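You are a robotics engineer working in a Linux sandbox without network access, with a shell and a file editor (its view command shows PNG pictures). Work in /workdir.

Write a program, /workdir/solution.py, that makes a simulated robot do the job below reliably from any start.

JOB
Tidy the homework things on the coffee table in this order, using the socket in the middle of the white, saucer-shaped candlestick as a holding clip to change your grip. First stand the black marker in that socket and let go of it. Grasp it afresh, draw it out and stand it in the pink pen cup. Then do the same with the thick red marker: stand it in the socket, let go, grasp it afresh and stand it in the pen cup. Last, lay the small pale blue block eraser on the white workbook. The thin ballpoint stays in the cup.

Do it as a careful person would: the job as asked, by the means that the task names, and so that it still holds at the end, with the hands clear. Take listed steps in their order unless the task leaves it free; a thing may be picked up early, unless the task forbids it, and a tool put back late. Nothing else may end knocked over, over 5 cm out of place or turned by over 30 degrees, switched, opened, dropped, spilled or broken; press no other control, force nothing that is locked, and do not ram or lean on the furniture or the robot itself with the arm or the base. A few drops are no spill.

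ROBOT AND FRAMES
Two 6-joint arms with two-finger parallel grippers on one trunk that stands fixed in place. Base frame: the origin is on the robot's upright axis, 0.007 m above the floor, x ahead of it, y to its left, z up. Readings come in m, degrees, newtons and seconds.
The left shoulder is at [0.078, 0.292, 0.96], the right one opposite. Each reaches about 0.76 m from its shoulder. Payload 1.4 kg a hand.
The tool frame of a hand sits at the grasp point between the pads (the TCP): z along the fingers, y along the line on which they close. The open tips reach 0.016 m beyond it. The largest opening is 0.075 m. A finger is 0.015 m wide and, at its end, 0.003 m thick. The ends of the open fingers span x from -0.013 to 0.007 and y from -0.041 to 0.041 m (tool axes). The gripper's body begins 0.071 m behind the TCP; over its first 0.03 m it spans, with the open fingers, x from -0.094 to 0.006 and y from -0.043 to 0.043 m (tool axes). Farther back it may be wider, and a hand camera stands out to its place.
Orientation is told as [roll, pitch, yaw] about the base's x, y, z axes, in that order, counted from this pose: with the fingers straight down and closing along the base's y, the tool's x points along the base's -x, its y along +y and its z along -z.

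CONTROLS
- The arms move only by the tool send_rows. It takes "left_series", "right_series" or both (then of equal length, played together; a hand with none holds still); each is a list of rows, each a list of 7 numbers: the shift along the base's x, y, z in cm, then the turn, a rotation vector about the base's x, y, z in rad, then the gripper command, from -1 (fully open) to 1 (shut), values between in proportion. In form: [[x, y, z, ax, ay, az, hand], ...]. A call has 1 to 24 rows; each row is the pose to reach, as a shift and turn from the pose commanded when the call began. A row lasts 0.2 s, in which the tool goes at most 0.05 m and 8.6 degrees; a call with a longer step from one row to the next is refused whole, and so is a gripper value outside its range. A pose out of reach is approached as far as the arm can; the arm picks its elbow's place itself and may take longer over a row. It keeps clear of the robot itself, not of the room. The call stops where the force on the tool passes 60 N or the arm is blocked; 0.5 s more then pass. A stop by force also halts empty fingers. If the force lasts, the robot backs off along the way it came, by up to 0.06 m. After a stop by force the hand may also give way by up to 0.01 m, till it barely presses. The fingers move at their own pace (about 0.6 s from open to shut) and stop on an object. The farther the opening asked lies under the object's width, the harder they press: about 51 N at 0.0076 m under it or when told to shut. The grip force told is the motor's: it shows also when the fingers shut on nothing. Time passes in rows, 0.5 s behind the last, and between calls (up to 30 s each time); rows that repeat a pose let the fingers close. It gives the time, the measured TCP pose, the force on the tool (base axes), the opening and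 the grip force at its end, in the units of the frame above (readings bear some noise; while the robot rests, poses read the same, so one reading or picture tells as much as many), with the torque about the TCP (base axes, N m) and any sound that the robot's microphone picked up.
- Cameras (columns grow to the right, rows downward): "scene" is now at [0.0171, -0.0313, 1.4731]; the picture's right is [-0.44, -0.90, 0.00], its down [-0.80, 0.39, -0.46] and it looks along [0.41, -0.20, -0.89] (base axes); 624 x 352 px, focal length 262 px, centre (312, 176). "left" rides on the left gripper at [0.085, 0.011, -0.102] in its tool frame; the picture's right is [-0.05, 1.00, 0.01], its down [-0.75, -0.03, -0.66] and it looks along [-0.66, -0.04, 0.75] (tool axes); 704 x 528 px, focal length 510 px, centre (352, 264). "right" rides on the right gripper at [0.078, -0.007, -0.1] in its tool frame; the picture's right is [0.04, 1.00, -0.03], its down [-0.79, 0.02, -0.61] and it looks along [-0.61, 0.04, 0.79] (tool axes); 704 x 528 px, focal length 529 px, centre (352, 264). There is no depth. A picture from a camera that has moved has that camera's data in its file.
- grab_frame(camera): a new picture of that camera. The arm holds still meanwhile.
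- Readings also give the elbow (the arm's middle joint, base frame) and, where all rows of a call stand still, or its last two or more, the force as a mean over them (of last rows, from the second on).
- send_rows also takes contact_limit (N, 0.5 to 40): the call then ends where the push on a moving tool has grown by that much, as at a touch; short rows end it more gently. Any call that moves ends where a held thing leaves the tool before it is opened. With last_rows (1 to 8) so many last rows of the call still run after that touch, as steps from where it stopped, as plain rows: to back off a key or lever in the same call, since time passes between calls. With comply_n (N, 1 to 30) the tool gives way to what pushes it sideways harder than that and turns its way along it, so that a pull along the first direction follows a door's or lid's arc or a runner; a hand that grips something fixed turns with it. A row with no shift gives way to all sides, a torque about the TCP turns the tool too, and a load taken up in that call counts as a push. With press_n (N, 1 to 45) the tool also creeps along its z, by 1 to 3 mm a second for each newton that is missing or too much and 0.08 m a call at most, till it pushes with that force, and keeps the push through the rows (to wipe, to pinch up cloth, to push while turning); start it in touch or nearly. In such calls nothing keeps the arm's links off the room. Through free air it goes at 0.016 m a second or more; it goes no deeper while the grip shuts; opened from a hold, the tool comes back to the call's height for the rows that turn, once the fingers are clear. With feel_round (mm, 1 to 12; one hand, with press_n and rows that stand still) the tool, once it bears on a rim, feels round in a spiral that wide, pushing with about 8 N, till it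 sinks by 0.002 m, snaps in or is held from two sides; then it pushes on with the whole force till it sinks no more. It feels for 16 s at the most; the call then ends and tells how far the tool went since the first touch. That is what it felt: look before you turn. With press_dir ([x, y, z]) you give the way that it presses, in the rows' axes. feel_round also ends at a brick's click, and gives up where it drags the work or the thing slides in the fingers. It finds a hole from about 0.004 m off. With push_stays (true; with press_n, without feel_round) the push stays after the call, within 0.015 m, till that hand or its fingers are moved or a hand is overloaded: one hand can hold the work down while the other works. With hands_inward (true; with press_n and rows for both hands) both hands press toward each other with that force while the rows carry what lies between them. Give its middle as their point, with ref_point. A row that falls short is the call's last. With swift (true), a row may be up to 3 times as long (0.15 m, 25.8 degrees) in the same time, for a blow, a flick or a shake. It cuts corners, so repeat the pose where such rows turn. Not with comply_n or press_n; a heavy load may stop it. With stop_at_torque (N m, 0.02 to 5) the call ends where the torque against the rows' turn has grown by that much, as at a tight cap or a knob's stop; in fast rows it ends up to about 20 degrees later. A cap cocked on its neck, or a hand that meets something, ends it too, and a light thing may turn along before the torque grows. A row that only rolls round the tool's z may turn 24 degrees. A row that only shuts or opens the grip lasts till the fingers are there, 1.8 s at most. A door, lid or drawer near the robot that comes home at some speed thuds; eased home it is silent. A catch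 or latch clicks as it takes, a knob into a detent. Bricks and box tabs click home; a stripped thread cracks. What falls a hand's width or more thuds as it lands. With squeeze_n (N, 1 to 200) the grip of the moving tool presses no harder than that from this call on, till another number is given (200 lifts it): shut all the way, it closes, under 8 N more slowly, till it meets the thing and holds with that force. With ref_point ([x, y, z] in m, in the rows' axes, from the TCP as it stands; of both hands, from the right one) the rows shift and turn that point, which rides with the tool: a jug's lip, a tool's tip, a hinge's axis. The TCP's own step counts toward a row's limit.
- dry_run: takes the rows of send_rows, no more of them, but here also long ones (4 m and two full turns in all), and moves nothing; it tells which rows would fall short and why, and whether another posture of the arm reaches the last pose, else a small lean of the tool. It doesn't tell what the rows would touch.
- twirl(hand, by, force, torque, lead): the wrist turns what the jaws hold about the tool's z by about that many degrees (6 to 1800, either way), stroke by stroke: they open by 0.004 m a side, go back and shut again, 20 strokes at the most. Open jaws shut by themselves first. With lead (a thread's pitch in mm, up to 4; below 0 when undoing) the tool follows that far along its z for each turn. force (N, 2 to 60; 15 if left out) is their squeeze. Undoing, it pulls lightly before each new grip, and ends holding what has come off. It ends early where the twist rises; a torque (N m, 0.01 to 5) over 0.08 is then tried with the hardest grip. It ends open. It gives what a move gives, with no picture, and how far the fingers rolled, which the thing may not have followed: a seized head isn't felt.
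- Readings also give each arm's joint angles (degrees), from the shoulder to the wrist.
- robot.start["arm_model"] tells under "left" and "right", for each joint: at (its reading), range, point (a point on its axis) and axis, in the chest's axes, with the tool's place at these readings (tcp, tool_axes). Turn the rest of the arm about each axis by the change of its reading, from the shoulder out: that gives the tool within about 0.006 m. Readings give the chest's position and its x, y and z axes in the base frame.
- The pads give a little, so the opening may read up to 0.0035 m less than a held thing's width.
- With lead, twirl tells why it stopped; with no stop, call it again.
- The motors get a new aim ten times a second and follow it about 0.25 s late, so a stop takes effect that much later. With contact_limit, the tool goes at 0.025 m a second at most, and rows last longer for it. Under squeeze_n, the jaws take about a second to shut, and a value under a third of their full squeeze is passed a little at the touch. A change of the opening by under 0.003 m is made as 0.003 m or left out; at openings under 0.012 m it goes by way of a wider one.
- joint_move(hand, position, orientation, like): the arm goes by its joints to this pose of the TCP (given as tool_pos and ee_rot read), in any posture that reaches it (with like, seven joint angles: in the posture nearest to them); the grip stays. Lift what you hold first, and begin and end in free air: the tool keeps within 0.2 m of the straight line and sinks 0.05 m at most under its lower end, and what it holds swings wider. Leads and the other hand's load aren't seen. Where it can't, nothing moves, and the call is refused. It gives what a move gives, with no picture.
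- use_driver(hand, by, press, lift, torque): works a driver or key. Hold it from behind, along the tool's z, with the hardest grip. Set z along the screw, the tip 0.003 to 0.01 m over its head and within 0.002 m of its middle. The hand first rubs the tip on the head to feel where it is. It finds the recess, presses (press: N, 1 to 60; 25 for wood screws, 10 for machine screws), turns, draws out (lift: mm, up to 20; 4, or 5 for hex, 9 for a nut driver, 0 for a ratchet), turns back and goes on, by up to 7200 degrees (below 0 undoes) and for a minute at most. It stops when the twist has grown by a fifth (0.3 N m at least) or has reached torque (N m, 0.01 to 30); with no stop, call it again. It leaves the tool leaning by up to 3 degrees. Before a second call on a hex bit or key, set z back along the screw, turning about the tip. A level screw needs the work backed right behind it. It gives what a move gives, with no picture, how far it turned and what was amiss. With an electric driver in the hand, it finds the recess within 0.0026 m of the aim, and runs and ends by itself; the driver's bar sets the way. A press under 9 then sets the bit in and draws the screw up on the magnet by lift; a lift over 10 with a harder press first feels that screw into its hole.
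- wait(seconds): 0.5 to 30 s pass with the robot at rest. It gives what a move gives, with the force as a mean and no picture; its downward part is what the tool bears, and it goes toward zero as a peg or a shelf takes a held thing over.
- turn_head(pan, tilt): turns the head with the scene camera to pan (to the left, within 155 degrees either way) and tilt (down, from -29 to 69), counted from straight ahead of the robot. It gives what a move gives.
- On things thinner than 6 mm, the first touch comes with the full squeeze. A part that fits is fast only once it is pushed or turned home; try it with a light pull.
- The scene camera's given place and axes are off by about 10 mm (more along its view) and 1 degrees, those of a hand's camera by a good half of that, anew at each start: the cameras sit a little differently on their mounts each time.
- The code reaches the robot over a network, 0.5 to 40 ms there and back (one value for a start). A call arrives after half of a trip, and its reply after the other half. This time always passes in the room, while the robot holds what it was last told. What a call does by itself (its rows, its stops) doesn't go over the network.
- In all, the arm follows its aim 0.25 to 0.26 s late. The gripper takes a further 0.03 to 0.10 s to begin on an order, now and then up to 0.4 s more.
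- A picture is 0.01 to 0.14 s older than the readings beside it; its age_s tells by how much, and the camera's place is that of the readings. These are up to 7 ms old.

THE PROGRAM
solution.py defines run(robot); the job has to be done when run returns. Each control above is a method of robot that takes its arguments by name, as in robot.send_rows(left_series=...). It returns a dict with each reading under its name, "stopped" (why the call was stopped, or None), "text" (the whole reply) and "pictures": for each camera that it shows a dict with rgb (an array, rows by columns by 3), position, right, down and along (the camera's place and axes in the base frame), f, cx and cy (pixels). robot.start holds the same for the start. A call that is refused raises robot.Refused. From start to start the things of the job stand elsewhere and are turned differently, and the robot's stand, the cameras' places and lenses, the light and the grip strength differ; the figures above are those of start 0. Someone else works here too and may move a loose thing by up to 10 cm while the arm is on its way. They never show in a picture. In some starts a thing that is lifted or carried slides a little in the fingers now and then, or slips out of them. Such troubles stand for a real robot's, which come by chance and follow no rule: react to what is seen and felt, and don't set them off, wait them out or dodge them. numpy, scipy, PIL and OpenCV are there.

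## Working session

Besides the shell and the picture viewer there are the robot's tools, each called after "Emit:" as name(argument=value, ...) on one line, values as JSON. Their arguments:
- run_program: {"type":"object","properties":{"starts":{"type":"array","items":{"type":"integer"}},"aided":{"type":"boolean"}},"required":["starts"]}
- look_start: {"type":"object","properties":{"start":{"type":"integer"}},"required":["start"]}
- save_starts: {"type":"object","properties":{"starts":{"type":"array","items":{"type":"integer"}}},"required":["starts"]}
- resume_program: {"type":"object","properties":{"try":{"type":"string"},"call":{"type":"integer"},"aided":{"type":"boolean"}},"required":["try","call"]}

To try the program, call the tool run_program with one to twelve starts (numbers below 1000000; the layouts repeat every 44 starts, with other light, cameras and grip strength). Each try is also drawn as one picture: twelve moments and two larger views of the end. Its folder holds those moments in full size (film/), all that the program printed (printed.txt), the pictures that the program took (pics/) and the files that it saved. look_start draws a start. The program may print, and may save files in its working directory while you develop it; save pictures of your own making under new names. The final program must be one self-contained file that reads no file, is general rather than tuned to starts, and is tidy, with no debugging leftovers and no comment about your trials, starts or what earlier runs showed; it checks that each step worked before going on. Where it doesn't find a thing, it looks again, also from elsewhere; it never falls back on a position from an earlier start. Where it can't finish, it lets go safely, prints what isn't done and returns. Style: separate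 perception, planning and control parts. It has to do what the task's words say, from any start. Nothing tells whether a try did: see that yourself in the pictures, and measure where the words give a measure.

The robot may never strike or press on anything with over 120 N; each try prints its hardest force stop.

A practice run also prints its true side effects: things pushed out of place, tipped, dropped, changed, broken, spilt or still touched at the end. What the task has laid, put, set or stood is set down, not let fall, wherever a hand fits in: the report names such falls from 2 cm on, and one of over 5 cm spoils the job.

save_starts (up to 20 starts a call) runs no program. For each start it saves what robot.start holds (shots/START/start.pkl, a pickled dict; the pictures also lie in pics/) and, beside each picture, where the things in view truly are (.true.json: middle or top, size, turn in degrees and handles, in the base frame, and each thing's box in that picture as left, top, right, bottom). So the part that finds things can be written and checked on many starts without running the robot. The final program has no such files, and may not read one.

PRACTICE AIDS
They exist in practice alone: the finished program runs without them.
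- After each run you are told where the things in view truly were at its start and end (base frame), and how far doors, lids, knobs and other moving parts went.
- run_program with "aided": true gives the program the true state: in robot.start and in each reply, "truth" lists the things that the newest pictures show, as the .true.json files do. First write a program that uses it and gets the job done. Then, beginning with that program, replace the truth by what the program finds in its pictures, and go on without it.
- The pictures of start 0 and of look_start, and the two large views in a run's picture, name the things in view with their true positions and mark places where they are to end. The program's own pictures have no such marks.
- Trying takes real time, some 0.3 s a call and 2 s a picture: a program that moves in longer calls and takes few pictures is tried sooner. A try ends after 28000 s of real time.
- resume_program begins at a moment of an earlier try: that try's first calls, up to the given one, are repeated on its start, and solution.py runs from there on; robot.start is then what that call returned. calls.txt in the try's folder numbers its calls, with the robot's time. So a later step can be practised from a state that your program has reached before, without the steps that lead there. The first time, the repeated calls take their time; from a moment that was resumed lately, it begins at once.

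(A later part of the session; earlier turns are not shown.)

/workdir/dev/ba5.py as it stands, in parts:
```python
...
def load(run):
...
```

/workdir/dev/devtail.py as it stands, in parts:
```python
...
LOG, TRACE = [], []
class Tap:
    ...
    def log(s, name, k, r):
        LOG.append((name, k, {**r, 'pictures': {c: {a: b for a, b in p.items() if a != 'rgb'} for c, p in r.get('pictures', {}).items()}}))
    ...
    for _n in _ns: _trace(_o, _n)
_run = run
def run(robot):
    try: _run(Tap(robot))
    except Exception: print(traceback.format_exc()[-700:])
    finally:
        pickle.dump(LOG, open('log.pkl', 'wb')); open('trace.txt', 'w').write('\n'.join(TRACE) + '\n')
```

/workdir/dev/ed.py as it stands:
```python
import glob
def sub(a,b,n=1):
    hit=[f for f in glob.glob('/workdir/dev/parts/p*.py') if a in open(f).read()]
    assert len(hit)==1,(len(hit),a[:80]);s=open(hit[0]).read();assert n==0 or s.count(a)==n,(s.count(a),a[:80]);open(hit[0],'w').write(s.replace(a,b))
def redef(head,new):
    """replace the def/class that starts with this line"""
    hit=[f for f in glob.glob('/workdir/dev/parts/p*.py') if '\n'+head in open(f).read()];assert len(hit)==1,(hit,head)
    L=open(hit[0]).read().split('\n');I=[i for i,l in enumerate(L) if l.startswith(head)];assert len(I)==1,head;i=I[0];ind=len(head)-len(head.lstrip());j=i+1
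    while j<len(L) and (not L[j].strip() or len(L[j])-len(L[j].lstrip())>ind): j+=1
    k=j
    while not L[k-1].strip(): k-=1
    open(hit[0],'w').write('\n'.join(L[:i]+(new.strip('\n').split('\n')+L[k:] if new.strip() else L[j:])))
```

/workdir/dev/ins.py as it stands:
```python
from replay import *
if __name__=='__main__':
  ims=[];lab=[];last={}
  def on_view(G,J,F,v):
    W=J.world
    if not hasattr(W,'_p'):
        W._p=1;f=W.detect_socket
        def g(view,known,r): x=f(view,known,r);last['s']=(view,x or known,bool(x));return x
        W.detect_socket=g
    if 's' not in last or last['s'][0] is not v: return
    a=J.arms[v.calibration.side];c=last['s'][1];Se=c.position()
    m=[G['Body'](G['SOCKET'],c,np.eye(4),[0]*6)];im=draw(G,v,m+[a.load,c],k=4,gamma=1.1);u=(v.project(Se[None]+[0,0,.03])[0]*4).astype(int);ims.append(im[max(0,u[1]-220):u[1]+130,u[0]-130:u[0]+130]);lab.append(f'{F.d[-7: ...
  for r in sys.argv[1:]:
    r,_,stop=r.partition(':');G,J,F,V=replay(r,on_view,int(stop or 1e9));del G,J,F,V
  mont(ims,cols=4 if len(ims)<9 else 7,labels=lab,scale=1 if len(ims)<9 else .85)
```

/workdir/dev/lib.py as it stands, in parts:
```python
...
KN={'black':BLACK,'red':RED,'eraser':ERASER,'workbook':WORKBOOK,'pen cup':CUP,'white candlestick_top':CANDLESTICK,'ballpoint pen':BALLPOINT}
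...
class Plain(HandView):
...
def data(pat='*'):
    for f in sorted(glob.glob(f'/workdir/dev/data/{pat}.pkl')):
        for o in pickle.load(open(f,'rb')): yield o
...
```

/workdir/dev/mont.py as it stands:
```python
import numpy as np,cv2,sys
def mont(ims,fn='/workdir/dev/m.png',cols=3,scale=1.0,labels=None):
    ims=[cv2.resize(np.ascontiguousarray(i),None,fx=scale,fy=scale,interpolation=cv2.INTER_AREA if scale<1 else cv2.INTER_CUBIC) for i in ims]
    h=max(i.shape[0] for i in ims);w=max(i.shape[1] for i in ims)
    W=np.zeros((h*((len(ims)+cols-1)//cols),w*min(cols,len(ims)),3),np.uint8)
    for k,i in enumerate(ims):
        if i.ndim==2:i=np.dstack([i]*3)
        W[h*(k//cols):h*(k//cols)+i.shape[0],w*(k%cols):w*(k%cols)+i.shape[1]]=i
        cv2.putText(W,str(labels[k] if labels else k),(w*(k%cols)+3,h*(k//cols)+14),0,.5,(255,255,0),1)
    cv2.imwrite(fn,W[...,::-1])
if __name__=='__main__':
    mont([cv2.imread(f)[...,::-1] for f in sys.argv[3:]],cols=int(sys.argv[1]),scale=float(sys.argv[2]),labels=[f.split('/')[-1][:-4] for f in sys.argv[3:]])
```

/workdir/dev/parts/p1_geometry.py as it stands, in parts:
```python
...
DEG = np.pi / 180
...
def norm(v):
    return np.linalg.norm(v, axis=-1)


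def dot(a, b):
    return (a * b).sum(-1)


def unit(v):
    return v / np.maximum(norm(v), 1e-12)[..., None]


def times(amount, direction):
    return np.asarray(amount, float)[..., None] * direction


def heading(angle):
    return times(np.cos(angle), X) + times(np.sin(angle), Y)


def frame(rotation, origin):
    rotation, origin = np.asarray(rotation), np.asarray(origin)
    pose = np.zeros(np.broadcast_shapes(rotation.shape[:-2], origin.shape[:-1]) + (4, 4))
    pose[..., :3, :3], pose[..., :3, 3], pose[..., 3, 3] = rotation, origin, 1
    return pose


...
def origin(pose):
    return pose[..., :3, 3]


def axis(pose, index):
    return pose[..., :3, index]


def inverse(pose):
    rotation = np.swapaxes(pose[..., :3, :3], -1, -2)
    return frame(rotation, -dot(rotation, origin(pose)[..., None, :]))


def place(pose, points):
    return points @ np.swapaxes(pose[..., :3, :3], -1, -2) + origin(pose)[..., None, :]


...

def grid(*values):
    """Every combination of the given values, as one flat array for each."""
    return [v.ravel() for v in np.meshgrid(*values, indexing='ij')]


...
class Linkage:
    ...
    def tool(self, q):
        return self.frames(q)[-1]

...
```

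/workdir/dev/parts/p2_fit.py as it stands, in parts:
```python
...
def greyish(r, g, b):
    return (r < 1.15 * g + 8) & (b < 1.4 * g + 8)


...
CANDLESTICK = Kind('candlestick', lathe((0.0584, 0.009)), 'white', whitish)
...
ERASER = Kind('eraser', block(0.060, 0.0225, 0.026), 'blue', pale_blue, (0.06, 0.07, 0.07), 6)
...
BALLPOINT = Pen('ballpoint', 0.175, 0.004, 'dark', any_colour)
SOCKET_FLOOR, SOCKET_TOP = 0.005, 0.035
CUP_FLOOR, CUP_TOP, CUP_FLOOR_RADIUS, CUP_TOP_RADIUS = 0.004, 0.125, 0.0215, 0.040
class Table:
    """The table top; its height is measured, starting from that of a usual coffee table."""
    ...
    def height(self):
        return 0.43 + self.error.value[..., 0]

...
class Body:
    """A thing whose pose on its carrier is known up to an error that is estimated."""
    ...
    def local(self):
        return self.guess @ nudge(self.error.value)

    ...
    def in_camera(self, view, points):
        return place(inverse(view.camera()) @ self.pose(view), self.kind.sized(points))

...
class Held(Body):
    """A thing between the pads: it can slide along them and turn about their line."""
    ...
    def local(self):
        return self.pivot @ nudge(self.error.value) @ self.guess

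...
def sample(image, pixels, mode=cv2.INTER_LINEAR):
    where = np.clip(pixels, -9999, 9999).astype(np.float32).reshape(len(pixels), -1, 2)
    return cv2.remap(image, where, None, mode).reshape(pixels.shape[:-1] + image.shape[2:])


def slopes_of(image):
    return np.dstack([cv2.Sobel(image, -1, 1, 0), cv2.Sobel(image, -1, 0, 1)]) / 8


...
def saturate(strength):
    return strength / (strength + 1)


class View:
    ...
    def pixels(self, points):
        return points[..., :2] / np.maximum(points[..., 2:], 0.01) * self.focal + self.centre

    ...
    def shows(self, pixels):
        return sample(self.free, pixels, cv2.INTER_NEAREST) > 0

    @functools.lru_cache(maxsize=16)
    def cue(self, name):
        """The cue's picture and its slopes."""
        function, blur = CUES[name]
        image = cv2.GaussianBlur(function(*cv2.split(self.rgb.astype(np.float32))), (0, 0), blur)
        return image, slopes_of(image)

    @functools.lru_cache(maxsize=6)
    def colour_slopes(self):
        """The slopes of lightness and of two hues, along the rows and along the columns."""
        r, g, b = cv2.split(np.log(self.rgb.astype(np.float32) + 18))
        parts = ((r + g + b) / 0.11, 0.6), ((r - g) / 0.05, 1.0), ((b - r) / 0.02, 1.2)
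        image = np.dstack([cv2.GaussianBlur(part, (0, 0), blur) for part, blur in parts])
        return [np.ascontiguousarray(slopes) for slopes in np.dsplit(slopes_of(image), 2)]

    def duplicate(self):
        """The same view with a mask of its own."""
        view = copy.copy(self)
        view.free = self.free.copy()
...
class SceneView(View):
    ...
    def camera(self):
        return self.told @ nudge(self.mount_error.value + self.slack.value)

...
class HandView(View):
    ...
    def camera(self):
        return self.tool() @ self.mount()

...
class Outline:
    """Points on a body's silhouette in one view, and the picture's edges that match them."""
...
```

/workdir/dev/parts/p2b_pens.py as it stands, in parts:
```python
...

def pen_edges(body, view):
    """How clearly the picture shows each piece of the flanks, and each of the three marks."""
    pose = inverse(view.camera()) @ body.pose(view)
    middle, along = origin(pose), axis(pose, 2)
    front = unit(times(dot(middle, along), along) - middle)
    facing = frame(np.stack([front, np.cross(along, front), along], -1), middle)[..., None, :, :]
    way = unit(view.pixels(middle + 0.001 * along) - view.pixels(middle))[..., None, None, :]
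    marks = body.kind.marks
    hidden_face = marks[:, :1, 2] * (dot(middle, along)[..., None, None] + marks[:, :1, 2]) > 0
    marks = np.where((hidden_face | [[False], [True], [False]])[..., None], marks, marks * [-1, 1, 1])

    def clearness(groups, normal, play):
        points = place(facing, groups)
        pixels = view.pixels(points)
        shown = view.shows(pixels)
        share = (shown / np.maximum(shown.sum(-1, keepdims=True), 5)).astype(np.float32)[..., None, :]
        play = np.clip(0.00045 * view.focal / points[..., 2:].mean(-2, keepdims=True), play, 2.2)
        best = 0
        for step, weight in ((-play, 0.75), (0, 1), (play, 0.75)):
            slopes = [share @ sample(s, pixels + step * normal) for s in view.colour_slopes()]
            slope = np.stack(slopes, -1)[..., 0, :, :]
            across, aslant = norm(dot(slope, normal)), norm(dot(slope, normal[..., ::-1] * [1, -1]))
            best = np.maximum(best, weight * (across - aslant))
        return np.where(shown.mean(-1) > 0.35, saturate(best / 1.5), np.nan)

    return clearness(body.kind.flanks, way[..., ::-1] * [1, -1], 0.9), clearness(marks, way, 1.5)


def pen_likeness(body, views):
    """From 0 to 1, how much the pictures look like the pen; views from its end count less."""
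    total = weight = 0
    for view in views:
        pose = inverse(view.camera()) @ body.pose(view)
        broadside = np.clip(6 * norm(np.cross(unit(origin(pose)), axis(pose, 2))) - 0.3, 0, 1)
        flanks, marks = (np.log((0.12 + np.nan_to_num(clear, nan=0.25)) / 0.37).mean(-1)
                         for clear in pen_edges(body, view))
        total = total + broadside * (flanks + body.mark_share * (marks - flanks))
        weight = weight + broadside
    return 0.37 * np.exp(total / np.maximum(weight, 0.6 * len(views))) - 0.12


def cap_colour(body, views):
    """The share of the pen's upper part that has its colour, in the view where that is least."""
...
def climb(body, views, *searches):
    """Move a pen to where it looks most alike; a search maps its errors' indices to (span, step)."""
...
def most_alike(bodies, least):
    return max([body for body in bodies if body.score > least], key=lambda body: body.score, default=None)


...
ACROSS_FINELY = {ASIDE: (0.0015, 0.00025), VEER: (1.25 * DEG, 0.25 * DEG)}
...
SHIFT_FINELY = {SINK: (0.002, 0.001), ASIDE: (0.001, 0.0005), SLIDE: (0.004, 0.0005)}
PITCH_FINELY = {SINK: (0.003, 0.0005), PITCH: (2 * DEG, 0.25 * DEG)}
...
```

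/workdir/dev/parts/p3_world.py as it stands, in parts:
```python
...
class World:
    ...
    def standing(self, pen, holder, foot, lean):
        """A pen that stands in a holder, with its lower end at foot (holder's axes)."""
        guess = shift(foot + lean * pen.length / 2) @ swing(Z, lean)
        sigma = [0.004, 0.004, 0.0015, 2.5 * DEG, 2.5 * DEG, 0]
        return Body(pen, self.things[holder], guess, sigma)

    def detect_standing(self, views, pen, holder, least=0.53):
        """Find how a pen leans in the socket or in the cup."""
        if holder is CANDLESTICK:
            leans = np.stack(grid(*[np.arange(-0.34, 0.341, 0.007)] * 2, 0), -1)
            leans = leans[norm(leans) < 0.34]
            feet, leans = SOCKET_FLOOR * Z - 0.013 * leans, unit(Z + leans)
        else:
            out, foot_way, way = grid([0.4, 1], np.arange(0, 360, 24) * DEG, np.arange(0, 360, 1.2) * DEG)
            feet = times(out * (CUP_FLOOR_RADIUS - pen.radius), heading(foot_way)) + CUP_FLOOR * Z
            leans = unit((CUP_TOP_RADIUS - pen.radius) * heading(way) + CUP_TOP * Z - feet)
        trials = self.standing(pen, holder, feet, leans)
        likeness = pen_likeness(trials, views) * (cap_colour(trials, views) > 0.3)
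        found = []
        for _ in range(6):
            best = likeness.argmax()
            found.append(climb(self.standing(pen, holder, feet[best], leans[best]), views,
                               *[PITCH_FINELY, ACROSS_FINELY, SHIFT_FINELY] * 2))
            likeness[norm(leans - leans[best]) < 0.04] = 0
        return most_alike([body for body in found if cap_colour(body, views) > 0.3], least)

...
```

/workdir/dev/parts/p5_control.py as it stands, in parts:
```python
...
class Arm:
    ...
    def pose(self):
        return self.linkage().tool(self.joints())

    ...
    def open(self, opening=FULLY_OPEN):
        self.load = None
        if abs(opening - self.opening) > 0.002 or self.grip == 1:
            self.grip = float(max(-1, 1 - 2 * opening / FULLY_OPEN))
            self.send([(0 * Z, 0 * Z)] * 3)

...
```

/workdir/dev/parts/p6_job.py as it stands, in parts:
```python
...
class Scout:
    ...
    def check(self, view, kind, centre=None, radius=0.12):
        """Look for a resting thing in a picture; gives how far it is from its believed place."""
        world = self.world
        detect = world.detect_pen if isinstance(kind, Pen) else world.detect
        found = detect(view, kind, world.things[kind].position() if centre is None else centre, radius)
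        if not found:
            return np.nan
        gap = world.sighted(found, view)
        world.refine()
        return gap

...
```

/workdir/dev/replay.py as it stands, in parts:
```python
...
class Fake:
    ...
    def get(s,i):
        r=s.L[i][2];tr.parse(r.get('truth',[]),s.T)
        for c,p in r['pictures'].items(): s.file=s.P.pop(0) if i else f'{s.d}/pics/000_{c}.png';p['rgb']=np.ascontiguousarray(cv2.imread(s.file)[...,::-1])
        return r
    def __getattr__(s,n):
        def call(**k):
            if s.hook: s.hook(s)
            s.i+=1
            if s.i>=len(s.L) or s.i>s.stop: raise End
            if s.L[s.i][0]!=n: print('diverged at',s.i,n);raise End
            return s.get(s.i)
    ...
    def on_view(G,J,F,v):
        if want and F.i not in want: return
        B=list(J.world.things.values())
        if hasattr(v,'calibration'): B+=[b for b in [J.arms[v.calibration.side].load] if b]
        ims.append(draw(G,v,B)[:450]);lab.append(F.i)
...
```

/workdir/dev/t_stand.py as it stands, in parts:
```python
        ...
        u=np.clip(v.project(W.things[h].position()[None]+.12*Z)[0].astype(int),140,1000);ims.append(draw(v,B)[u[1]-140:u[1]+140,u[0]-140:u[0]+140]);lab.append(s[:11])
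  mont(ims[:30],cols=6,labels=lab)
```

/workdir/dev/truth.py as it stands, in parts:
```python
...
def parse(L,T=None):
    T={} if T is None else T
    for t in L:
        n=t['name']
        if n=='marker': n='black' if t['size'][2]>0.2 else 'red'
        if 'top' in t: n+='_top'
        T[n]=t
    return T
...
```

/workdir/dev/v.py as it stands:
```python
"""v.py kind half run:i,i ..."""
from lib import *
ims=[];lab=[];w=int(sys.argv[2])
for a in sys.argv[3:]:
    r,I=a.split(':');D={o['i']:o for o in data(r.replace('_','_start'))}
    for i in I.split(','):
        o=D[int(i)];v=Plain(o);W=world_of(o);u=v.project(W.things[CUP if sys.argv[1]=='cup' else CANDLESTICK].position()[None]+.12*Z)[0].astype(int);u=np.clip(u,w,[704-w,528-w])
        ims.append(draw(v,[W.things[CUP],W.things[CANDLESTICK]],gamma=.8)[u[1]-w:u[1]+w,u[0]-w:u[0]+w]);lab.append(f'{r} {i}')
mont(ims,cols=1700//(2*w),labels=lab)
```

View /workdir/dev/m.png

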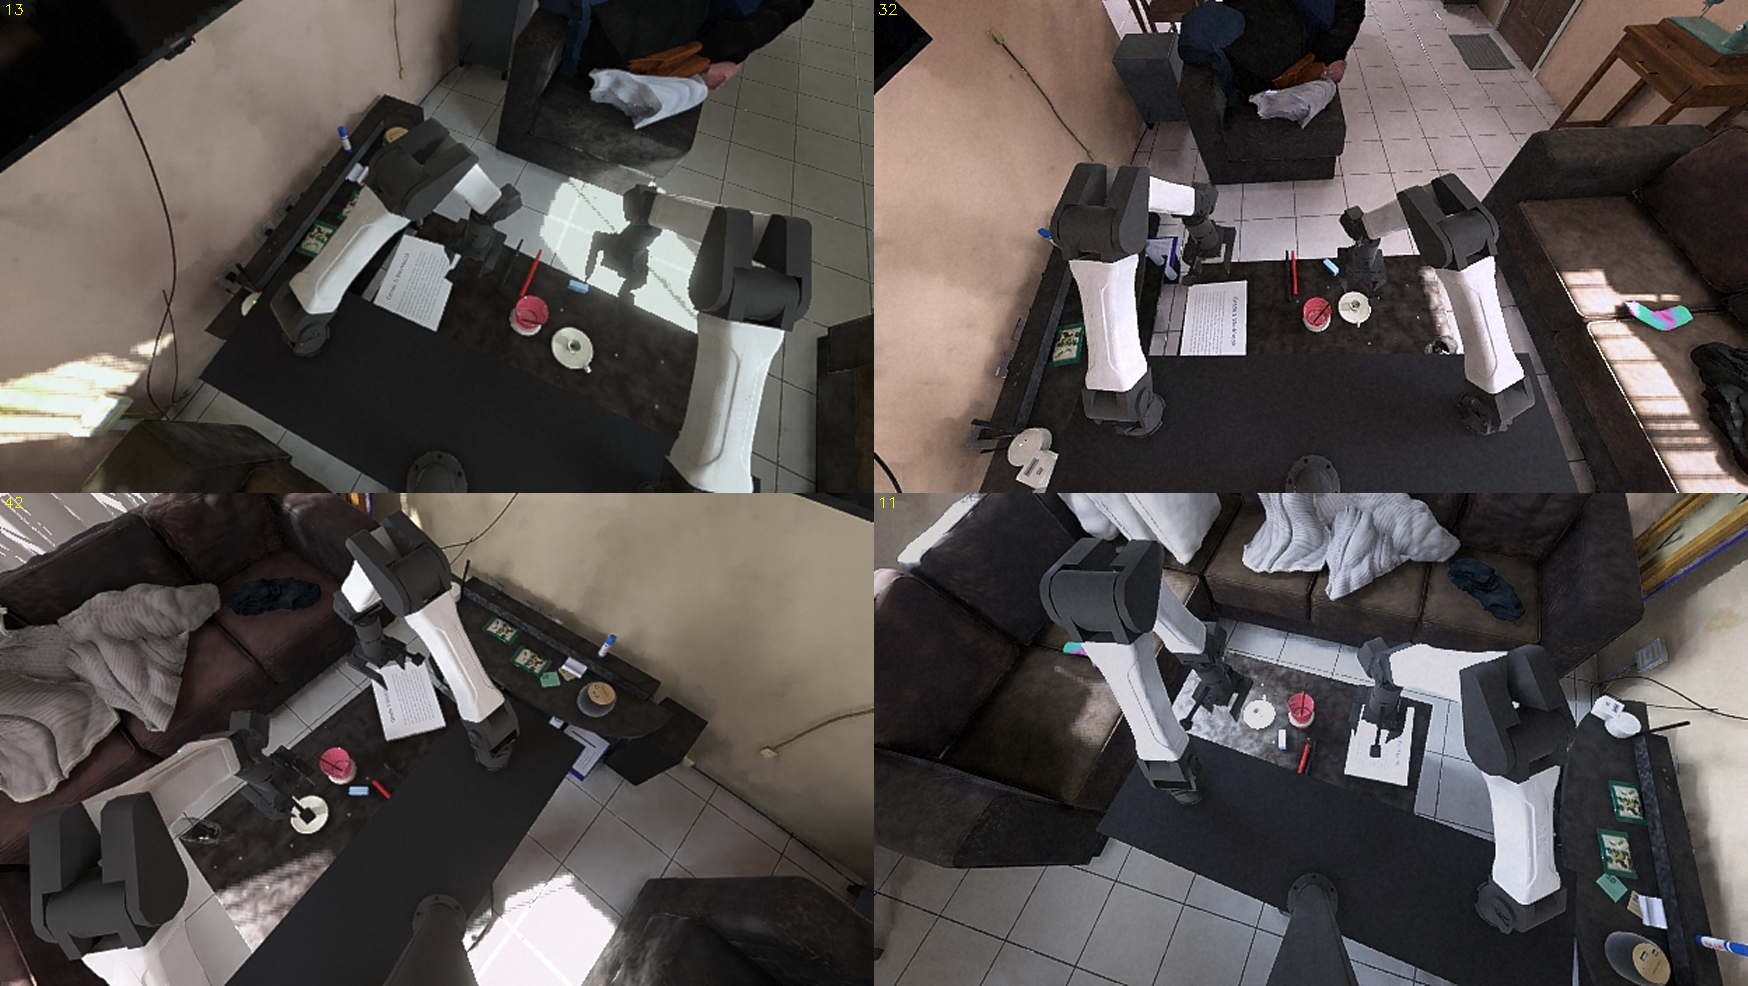

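```bash
cd /workdir/dev && export OMP_NUM_THREADS=1; sed -i 's/v.calibration.side/v.calibration.nominal.side/' dump.py replay.py ins.py; python3 - <<'EOF'
s=open('/workdir/dev/devtail.py').read()
s=s.replace("        def call(**k):\n","        def call(**k):\n            _flush()\n")
s=s.replace("_run = run\n",'''VIEWS, PEND, JOB, PRIOR = [], [], [], {}
def _flush():
    while PEND and JOB:
        a, v, i = PEND.pop(); W = JOB[0].world
        if not i: continue
        th = {k.name: (b.pose(), b.carrier is W.table) for k, b in W.things.items()}
        VIEWS.append(dict(i=i, v=v, done=False, side=a.side, q=v.joints, prior=a.load and PRIOR[a.side], load=a.load and (a.load.kind.name, a.load.local()), f=v.focal, opening=v.opening, esize=ERASER.size.value,
                          npic=sum(len(r['pictures']) for _, _, r in LOG[1:i + 1])))
        for o in VIEWS:
            if not o['done']: o.update(cam=o['v'].camera(), tool=o['v'].tool(), h=W.table.height(), things=th, done=a.calibration.done)
def _wrap(owner, name, after):
    f = getattr(owner, name)
    def g(s, *a, **k):
        r = f(s, *a, **k); after(s, r); return r
    setattr(owner, name, g)
_wrap(Arm, 'look', lambda s, v: PEND.append((s, v, len(LOG) - 1)))
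_wrap(Arm, 'grasp', lambda s, r: PRIOR.__setitem__(s.side, (s.load.local(), len(LOG) - 1)))
_wrap(Job, '__init__', lambda s, r: JOB.append(s))
_run = run
''').replace("        pickle.dump(LOG,","        _flush(); pickle.dump([{k: v for k, v in o.items() if k != 'v'} for o in VIEWS], open('views.pkl', 'wb'))\n        pickle.dump(LOG,")
open('/workdir/dev/devtail.py','w').write(s)
open('/workdir/dev/take.py','w').write('''"""take.py NNN: views.pkl -> data/"""
import sys,glob,pickle,os,truth as tr
for d in glob.glob(f'/workdir/runs/{sys.argv[1]}*'):
    L=pickle.load(open(d+'/log.pkl','rb'));V=pickle.load(open(d+'/views.pkl','rb'));P=sorted(glob.glob(d+'/pics/*.png'),key=lambda f:int(f.split('/')[-1].split('_')[0]))[2:];T={};j=0
    for o in V:
        while j<=o['i']: tr.parse(L[j][2].get('truth',[]),T);j+=1
        o.update(T=dict(T),fresh=list(tr.parse(L[o['i']][2].get('truth',[]))),file=P[o['npic']],run=os.path.basename(d))
    pickle.dump(V,open('/workdir/dev/data/'+os.path.basename(d)+'.pkl','wb'))
''')
EOF
(timeout 560 python3 dump.py 013_start0 013_start2 2>&1 | tail -3 & timeout 560 python3 dump.py 013_start4 013_start16 2>&1 | tail -3; wait); ls data | tail -4; python3 v.py cup 140 013_0:136,138,140,232,234,236 013_2:205,207,209,280,282,285 013_4:220,222,224,226
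```

```text
Trying again: no viewpoint is in reach.
Trying again: no viewpoint is in reach.
Not done, as no viewpoint is in reach: stand the black marker in the cup; stand the red marker in the cup; lay the eraser on the workbook.
Trying again: the red marker is not to be found.
Trying again: the red marker is not to be found.
Not done, as the red marker is not to be found: stand the red marker in the cup; lay the eraser on the workbook.
013_start0.pkl
013_start16.pkl
013_start2.pkl
013_start4.pkl
```

View /workdir/dev/m.png

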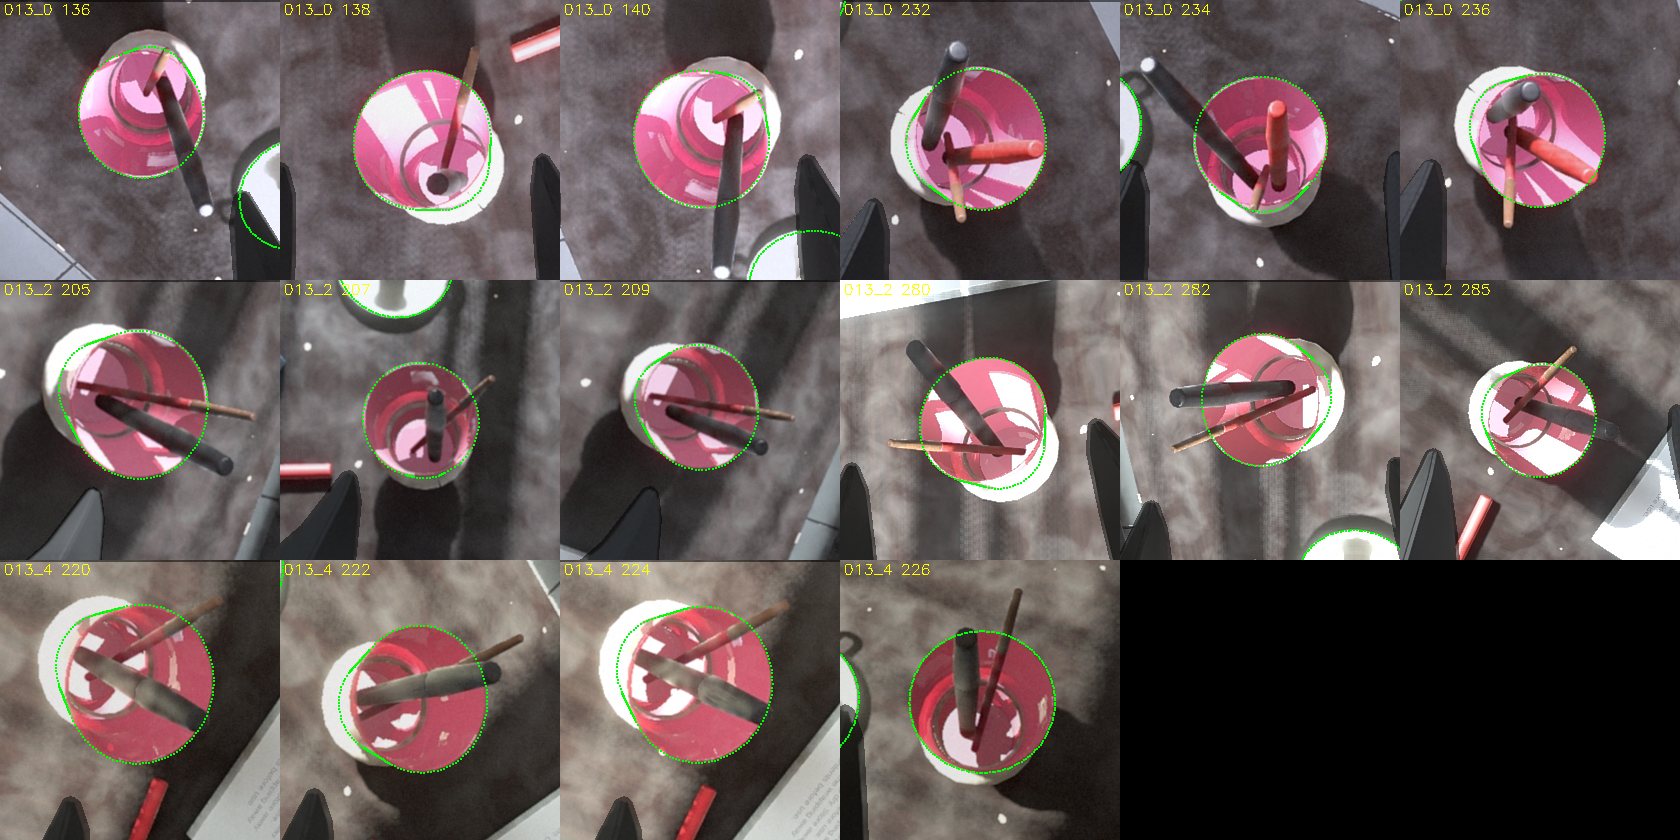

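```bash
cd /workdir/dev && cat > w.py <<'EOF'
"""w.py scale run:i,i ... : whole views with beliefs"""
from lib import *
ims=[];lab=[];sc=float(sys.argv[1]);K={k.name:k for k in KN.values()}
for a in sys.argv[2:]:
    r,I=a.split(':');D={o['i']:o for o in data(r.replace('_','_start'))}
    for i in (I.split(',') if '-' not in I else [i for i in D if int(I.split('-')[0])<=i<=int(I.split('-')[1])]):
        o=D[int(i)];v=Plain(o);t=Table();t.error.value[0]=-.43;ERASER.size.value=o.get('esize',np.zeros(3))
        B=[Body(K[n],t,P,[0]*6) for n,(P,_) in o['things'].items()]+([Held(K[o['load'][0]],o['load'][1])] if o['load'] else [])
        im=np.clip((v.rgb/255.)**.7*255,0,255).astype(np.uint8)
        for b in B:
            for u in Outline(b,v).pixels[::3]: cv2.circle(im,tuple(np.clip(u,-99,9999).round().astype(int).tolist()),1,(0,255,0),-1)
            if isinstance(b.kind,Pen): cv2.circle(im,tuple(np.clip(v.pixels(b.in_camera(v,np.array([.55*b.kind.length*Z])))[0],-99,9999).astype(int).tolist()),4,(255,255,0),-1)
        ims.append(im[:470]);lab.append(f'{r} {i}')
mont(ims,cols=int(1770//(704*sc)),labels=lab,scale=sc)
EOF
python3 w.py .62 013_2:47,49,78,82,84,88 013_4:96,98,100,102,134,250; grep -E "detect_pen" ../runs/013_start{2,4}/trace.txt | cut -d: -f2- | sed 's/detect_pen//; s/marker//g' | tr -s ' ' | grep -v None | paste -sd'|'
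```

```text
 21 (red [ 0.44 -0.08 0.46] 0.1200) -> red :0.79| 23 (red [ 0.41 -0.06 0.46] 0.1200) -> red :0.79| 47 (black [ 0.41 -0.07 0.45] 0.2000) -> black :0.67| 49 (black [ 0.4 -0.13 0.46] 0.1200) -> black :0.66| 78 (black [ 0.42 -0.11 0.46] 0.1200) -> black :0.74| 86 (black [ 0.42 -0.11 0.46] 0.1200) -> black :0.60| 88 (black [ 0.45 -0.17 0.46] 0.1200) -> black :0.67|117 (black [ 0.41 -0.12 0.46] 0.1200) -> black :0.67|227 (black [0.4 0.05 0.45] 0.2000) -> black :0.51|231 (black [ 0.53 -0.25 0.45] 0.2000) -> black :0.58|240 (black [ 0.76 -0.17 0.45] 0.2000) -> black :0.57|244 (black [0.78 0.04 0.45] 0.2000) -> black :0.58|262 (black [0.57 0.16 0.45] 0.2000) -> black :0.50|289 (black [0.77 0.37 0.45] 0.2000) -> black :0.60| 21 (red [ 0.39 -0.06 0.43] 0.1200) -> red :0.83| 23 (red [ 0.39 -0.08 0.43] 0.1200) -> red :0.82| 48 (black [ 0.39 -0.08 0.43] 0.2000) -> black :0.65| 50 (black [ 0.38 -0.06 0.43] 0.1200) -> black :0.60|128 (black [0.35 0.1 0.43] 0.2000) -> black :0.60|132 (black [ 0.31 -0.12 0.43] 0.1200) -> black :0.63|134 (black [ 0.31 -0.19 0.43] 0.1200) -> black :0.49|138 (black [ 0.32 -0.19 0.43] 0.1200) -> black :0.54|142 (black [ 0.3 -0.04 0.43] 0.2000) -> black :0.51|146 (black [ 0.36 -0.08 0.43] 0.2000) -> black :0.73|151 (black [0.35 0.1 0.43] 0.2000) -> black :0.57|153 (black [0.31 0.02 0.43] 0.1200) -> black :0.50|155 (black [0.28 0.07 0.43] 0.1200) -> black :0.55|157 (black [0.31 0.03 0.43] 0.1200) -> black :0.52|240 (black [ 0.35 -0.08 0.43] 0.2000) -> black :0.54|248 (black [ 0.51 -0.19 0.43] 0.2000) -> black :0.55|250 (black [ 0.37 -0.09 0.43] 0.1200) -> black :0.53|256 (black [ 0.37 -0.09 0.43] 0.2000) -> black :0.74|258 (black [ 0.31 -0.18 0.43] 0.1200) -> black :0.59|275 (black [ 0.31 -0.19 0.43] 0.1200) -> black :0.53|291 (black [ 0.31 -0.19 0.43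] 0.1200) -> black :0.52|310 (black [ 0.31 -0.2 0.43] 0.2000) -> black :0.62|312 (black [ 0.31 -0.21 0.43] 0.1200) -> black :0.62Traceback (most recent call last):
  File "/workdir/dev/w.py", line 7, in <module>
    o=D[int(i)];v=Plain(o);t=Table();t.error.value[0]=-.43;ERASER.size.value=o.get('esize',np.zeros(3))
      ~^^^^^^^^
KeyError: 84
```

View /workdir/dev/m.png

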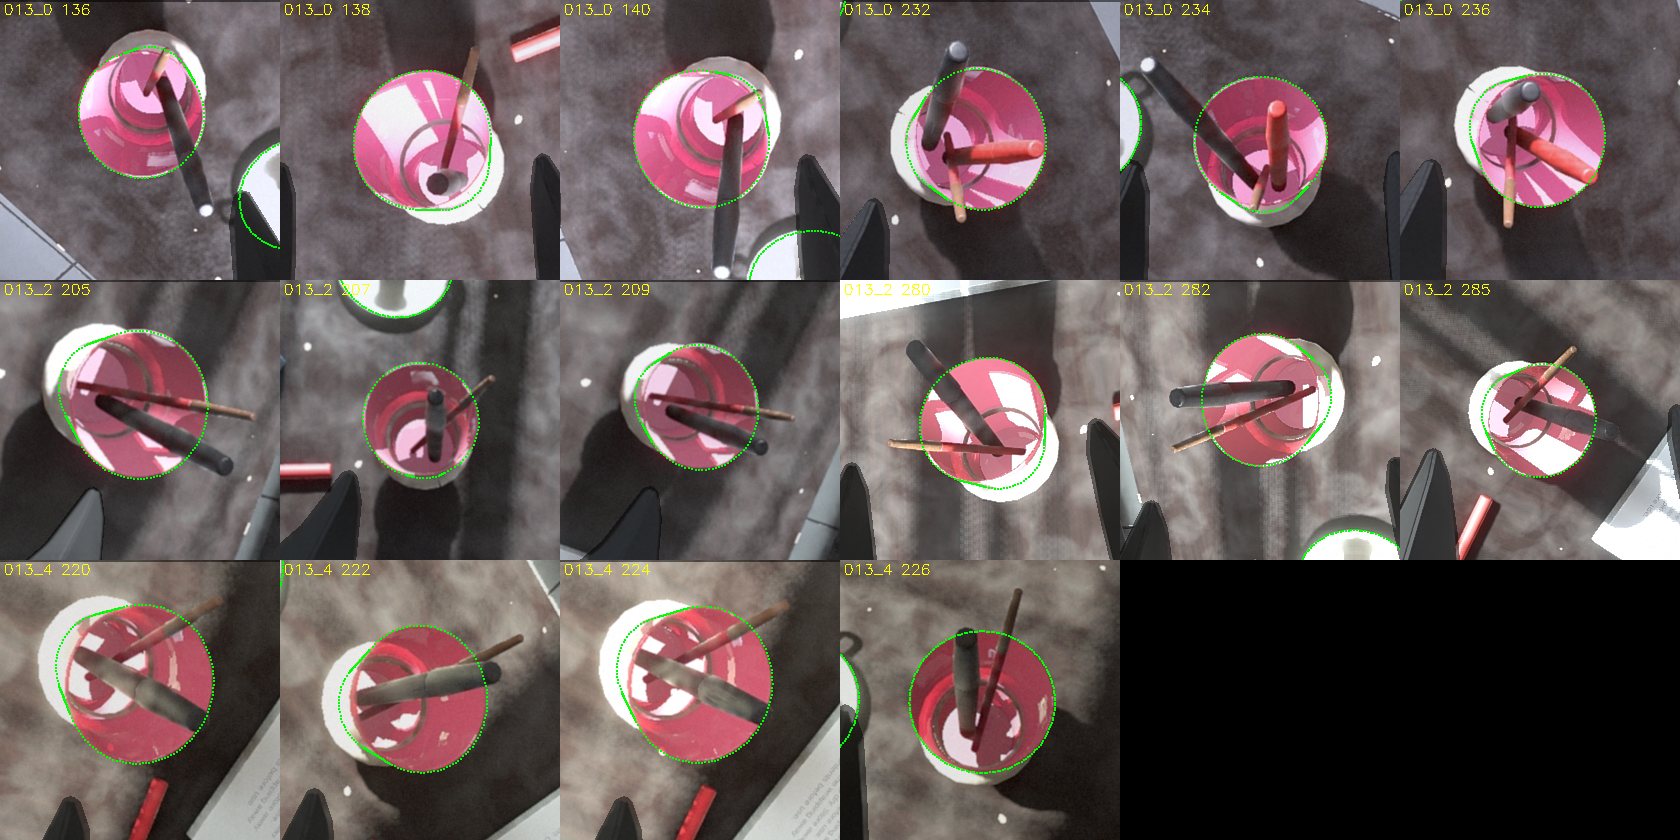

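```bash
cd /workdir/dev && echo "if os.path.exists('/workdir/dev/m.png'): os.remove('/workdir/dev/m.png')" >> lib.py; python3 w.py .62 013_2:49,78,82,86,88,240 013_4:96,98,102,132,146,312
```

```text
(no output)
```

View /workdir/dev/m.png

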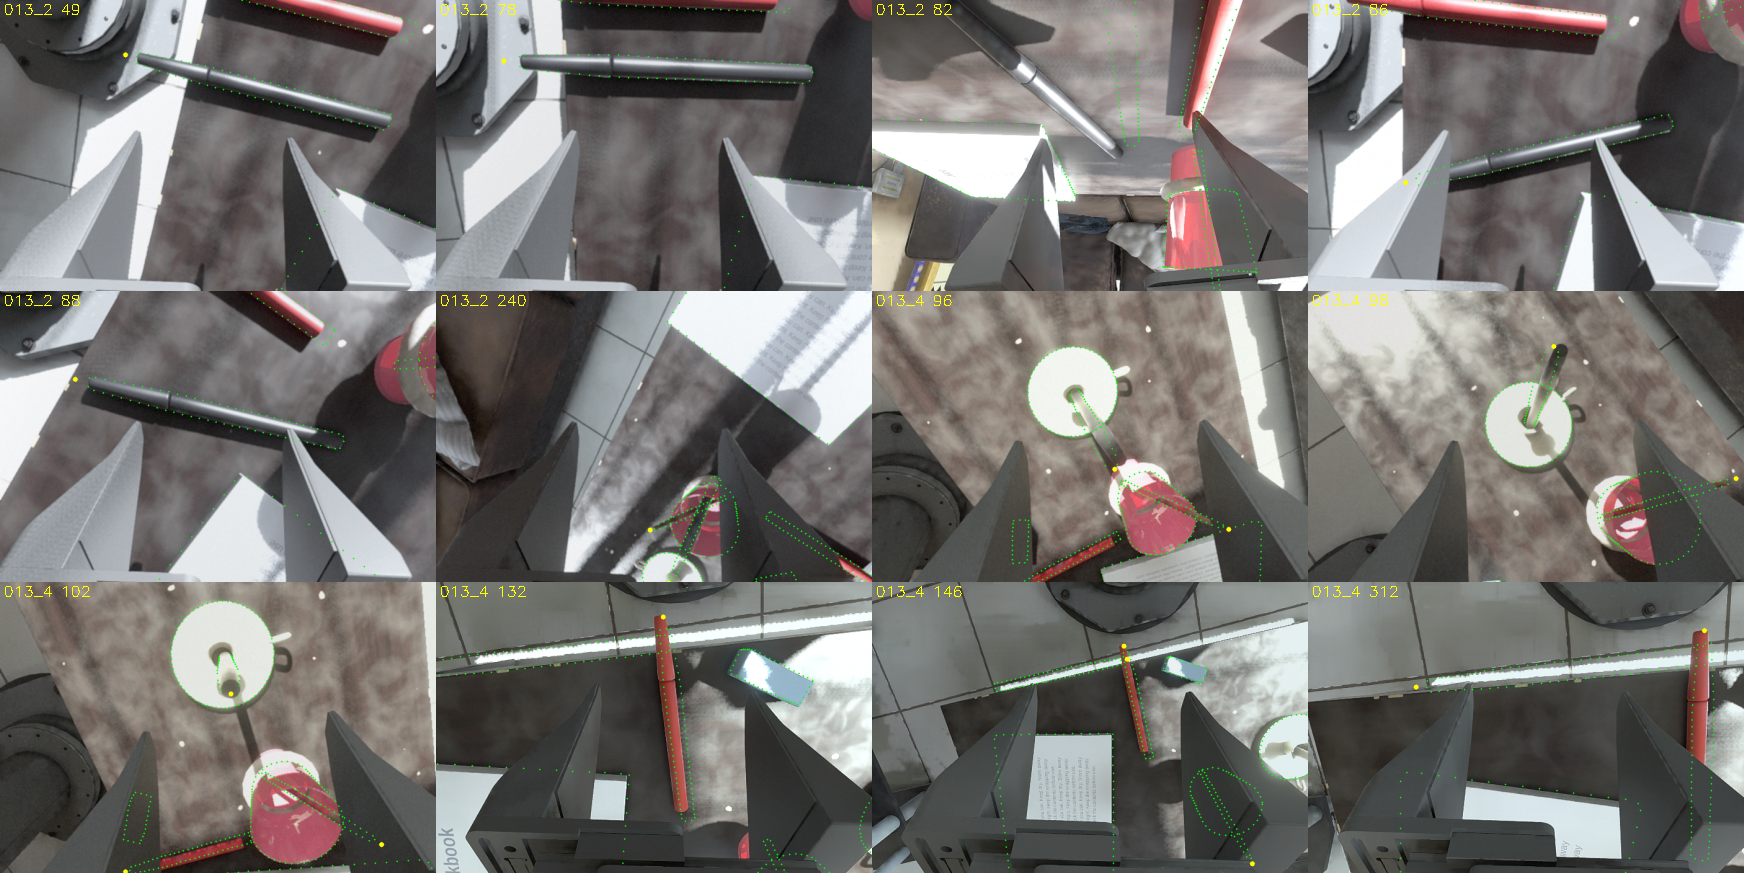

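```bash
cd /workdir/dev && cat > e10.py <<'EOF'
from ed import *
sub('''    @functools.lru_cache(maxsize=6)
    def colour_slopes(self):
        """The slopes of lightness and of two hues, along the rows and along the columns."""
''','''    @functools.lru_cache(maxsize=8)
    def colours(self):
        """Lightness and two hues, and their slopes along the rows and along the columns."""
''')
sub("return [np.ascontiguousarray(slopes) for slopes in np.dsplit(slopes_of(image), 2)]","return image, [np.ascontiguousarray(slopes) for slopes in np.dsplit(slopes_of(image), 2)]")
sub("view.colour_slopes()","view.colours()[1]")
sub("return (r < 1.15 * g + 8) & (b < 1.4 * g + 8)","return (r < 1.15 * g + 8) & (b < 1.4 * g + 8) & (g < 170)")
sub('''def pen_edges(body, view):
    """How clearly the picture shows each piece of the flanks, and each of the three marks."""
    pose = inverse(view.camera()) @ body.pose(view)
    middle, along = origin(pose), axis(pose, 2)
    front = unit(times(dot(middle, along), along) - middle)
    facing = frame(np.stack([front, np.cross(along, front), along], -1), middle)[..., None, :, :]
''','''def facing_pose(body, view):
    """A pen's pose in the camera's axes, spun so that its x points toward the camera."""
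    pose = inverse(view.camera()) @ body.pose(view)
    middle, along = origin(pose), axis(pose, 2)
    front = unit(times(dot(middle, along), along) - middle)
    return frame(np.stack([front, np.cross(along, front), along], -1), middle)


def broadside(facing):
    """How much a view of a pen counts: nothing from its end, fully from a little aside."""
    return np.clip(-6 * dot(unit(origin(facing)), axis(facing, 0)) - 0.3, 0, 1)


def pen_contrast(body, views):
    """How a pen stands out from both its sides: a rough measure that bears a few millimetres' error."""
    z, y = grid(np.linspace(-0.4, 0.45, 10) * body.kind.length, np.array([-1.5, -0.5, 0.5, 1.5]) * body.kind.radius)
    total = 0
    for view in views:
        facing = facing_pose(body, view)
        pixels = view.pixels(place(facing, times(y, Y) + times(z, Z))).reshape(-1, 10, 4, 2)
        left, inner, right = norm(np.diff(sample(view.colours()[0], pixels), axis=2)).T
        contrast = np.maximum(np.minimum(left, right) - 0.3 * inner, 0) * view.shows(pixels.mean(2)).T
        total = total + (0.5 + 0.5 * broadside(facing)) * np.sqrt(saturate(contrast / 4).mean(0))
    return total


def pen_edges(body, view):
    """How clearly the picture shows each piece of the flanks, and each of the three marks."""
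    facing = facing_pose(body, view)
    middle, along = origin(facing), axis(facing, 2)
''')
sub("points = place(facing, groups)","points = place(facing[..., None, :, :], groups)")
redef('def pen_likeness(','''
def pen_likeness(body, views):
    """From 0 to 1, how much the pictures look like the pen at its present pose."""
    total = weights = 0
    for view in views:
        weight = broadside(facing_pose(body, view))
        flanks, marks = (np.log((0.12 + np.nan_to_num(clear, nan=0.25)) / 0.37).mean(-1)
                         for clear in pen_edges(body, view))
        total = total + weight * (flanks + body.mark_share * (marks - flanks))
        weights = weights + weight
    return 0.37 * np.exp(total / np.maximum(weights, 0.6 * len(views))) - 0.12
''')
sub('''def grid(*values):''','''def disc(radius, step):
    """Level points that fill a circle."""
    ticks = np.arange(-int(radius / step), int(radius / step) + 1) * step
    points = np.stack(grid(ticks, ticks, 0), -1)
    return points[norm(points) <= radius]


def grid(*values):''')
redef('    def detect_standing(','''
    def detect_standing(self, views, pen, holder, least=None):
        """Find how a pen stands in the socket or in the cup."""
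        if holder is CANDLESTICK:
            leans = disc(0.36, 0.01)
            feet, leans = SOCKET_FLOOR * Z - 0.013 * leans, unit(Z + leans)
        else:
            feet, tops = (disc(radius - pen.radius + 0.003, 0.003) for radius in (CUP_FLOOR_RADIUS, CUP_TOP_RADIUS))
            if pen is BALLPOINT:
                tops = (CUP_TOP_RADIUS - pen.radius) * heading(np.arange(0, 360, 3) * DEG)
            foot, top = grid(range(len(feet)), range(len(tops)))
            feet, leans = feet[foot] + CUP_FLOOR * Z, unit(tops[top] - feet[foot] + (CUP_TOP - CUP_FLOOR) * Z)
        trials = self.standing(pen, holder, feet, leans)
        promise = pen_contrast(trials, views) * (cap_colour(trials, views) > 0.3)
        short_list = np.argsort(-promise)[:1000]
        feet, leans = feet[short_list], leans[short_list]
        promise = promise[short_list] * pen_likeness(self.standing(pen, holder, feet, leans), views)
        found = []
        for _ in range(6):
            best = promise.argmax()
            found.append(climb(self.standing(pen, holder, feet[best], leans[best]), views,
                               *[PITCH_FINELY, ACROSS_FINELY, SHIFT_FINELY] * 2))
            promise[norm(leans - leans[best]) < 0.04] = 0
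        found = [body for body in found if cap_colour(body, views) > 0.3]
        return most_alike(found, 0.33 + 0.4 / len(views) if least is None else least)
''')
EOF
python3 e10.py; sed -i 's/ims\[:30\]/ims[:24]/' t_stand.py; export OMP_NUM_THREADS=1; (python3 t_stand.py '012*' > o0 & python3 t_stand.py '013*t[024]' > o1; wait); sed -E 's/ r [0-9]+ [0-9]+ z -?[0-9]+//g' o0 | cut -c1-70; cat o1
```

```text
Traceback (most recent call last):
  File "/workdir/dev/t_stand.py", line 17, in <module>
    k=KN[n];f=W.detect_standing(V,k,h,least=0);t=there(b,n,h)
              ~~~~~~~~~~~~~~~~~^^^^^^^^^^^^^^^
  File "/workdir/dev/parts/p3_world.py", line 155, in detect_standing
    promise = pen_contrast(trials, views) * (cap_colour(trials, views) > 0.3)
              ~~~~~~~~~~~~^^^^^^^^^^^^^^^
  File "/workdir/dev/parts/p2b_pens.py", line 28, in pen_contrast
    left, inner, right = norm(np.diff(sample(view.colours()[0], pixels), axis=2)).T
                                      ~~~~~~^^^^^^^^^^^^^^^^^^^^^^^^^^^
  File "/workdir/dev/parts/p2_fit.py", line 197, in sample
    return cv2.remap(image, where, None, mode).reshape(pixels.shape[:-1] + image.shape[2:])
           ~~~~~~~~~^^^^^^^^^^^^^^^^^^^^^^^^^^
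cv2.error: OpenCV(4.12.0) /io/opencv/modules/imgproc/src/imgwarp.cpp:1713: error: (-215:Assertion failed) dst.cols < SHRT_MAX && dst.rows < SHRT_MAX && src.cols < SHRT_MAX && src.rows < SHRT_MAX in function 'remap'

Traceback (most recent call last):
  File "/workdir/dev/t_stand.py", line 17, in <module>
    k=KN[n];f=W.detect_standing(V,k,h,least=0);t=there(b,n,h)
              ~~~~~~~~~~~~~~~~~^^^^^^^^^^^^^^^
  File "/workdir/dev/parts/p3_world.py", line 155, in detect_standing
    promise = pen_contrast(trials, views) * (cap_colour(trials, views) > 0.3)
              ~~~~~~~~~~~~^^^^^^^^^^^^^^^
  File "/workdir/dev/parts/p2b_pens.py", line 28, in pen_contrast
    left, inner, right = norm(np.diff(sample(view.colours()[0], pixels), axis=2)).T
                                      ~~~~~~^^^^^^^^^^^^^^^^^^^^^^^^^^^
  File "/workdir/dev/parts/p2_fit.py", line 197, in sample
    return cv2.remap(image, where, None, mode).reshape(pixels.shape[:-1] + image.shape[2:])
           ~~~~~~~~~^^^^^^^^^^^^^^^^^^^^^^^^^^
cv2.error: OpenCV(4.12.0) /io/opencv/modules/imgproc/src/imgwarp.cpp:1713: error: (-215:Assertion failed) dst.cols < SHRT_MAX && dst.rows < SHRT_MAX && src.cols < SHRT_MAX && src.rows < SHRT_MAX in function 'remap'
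```

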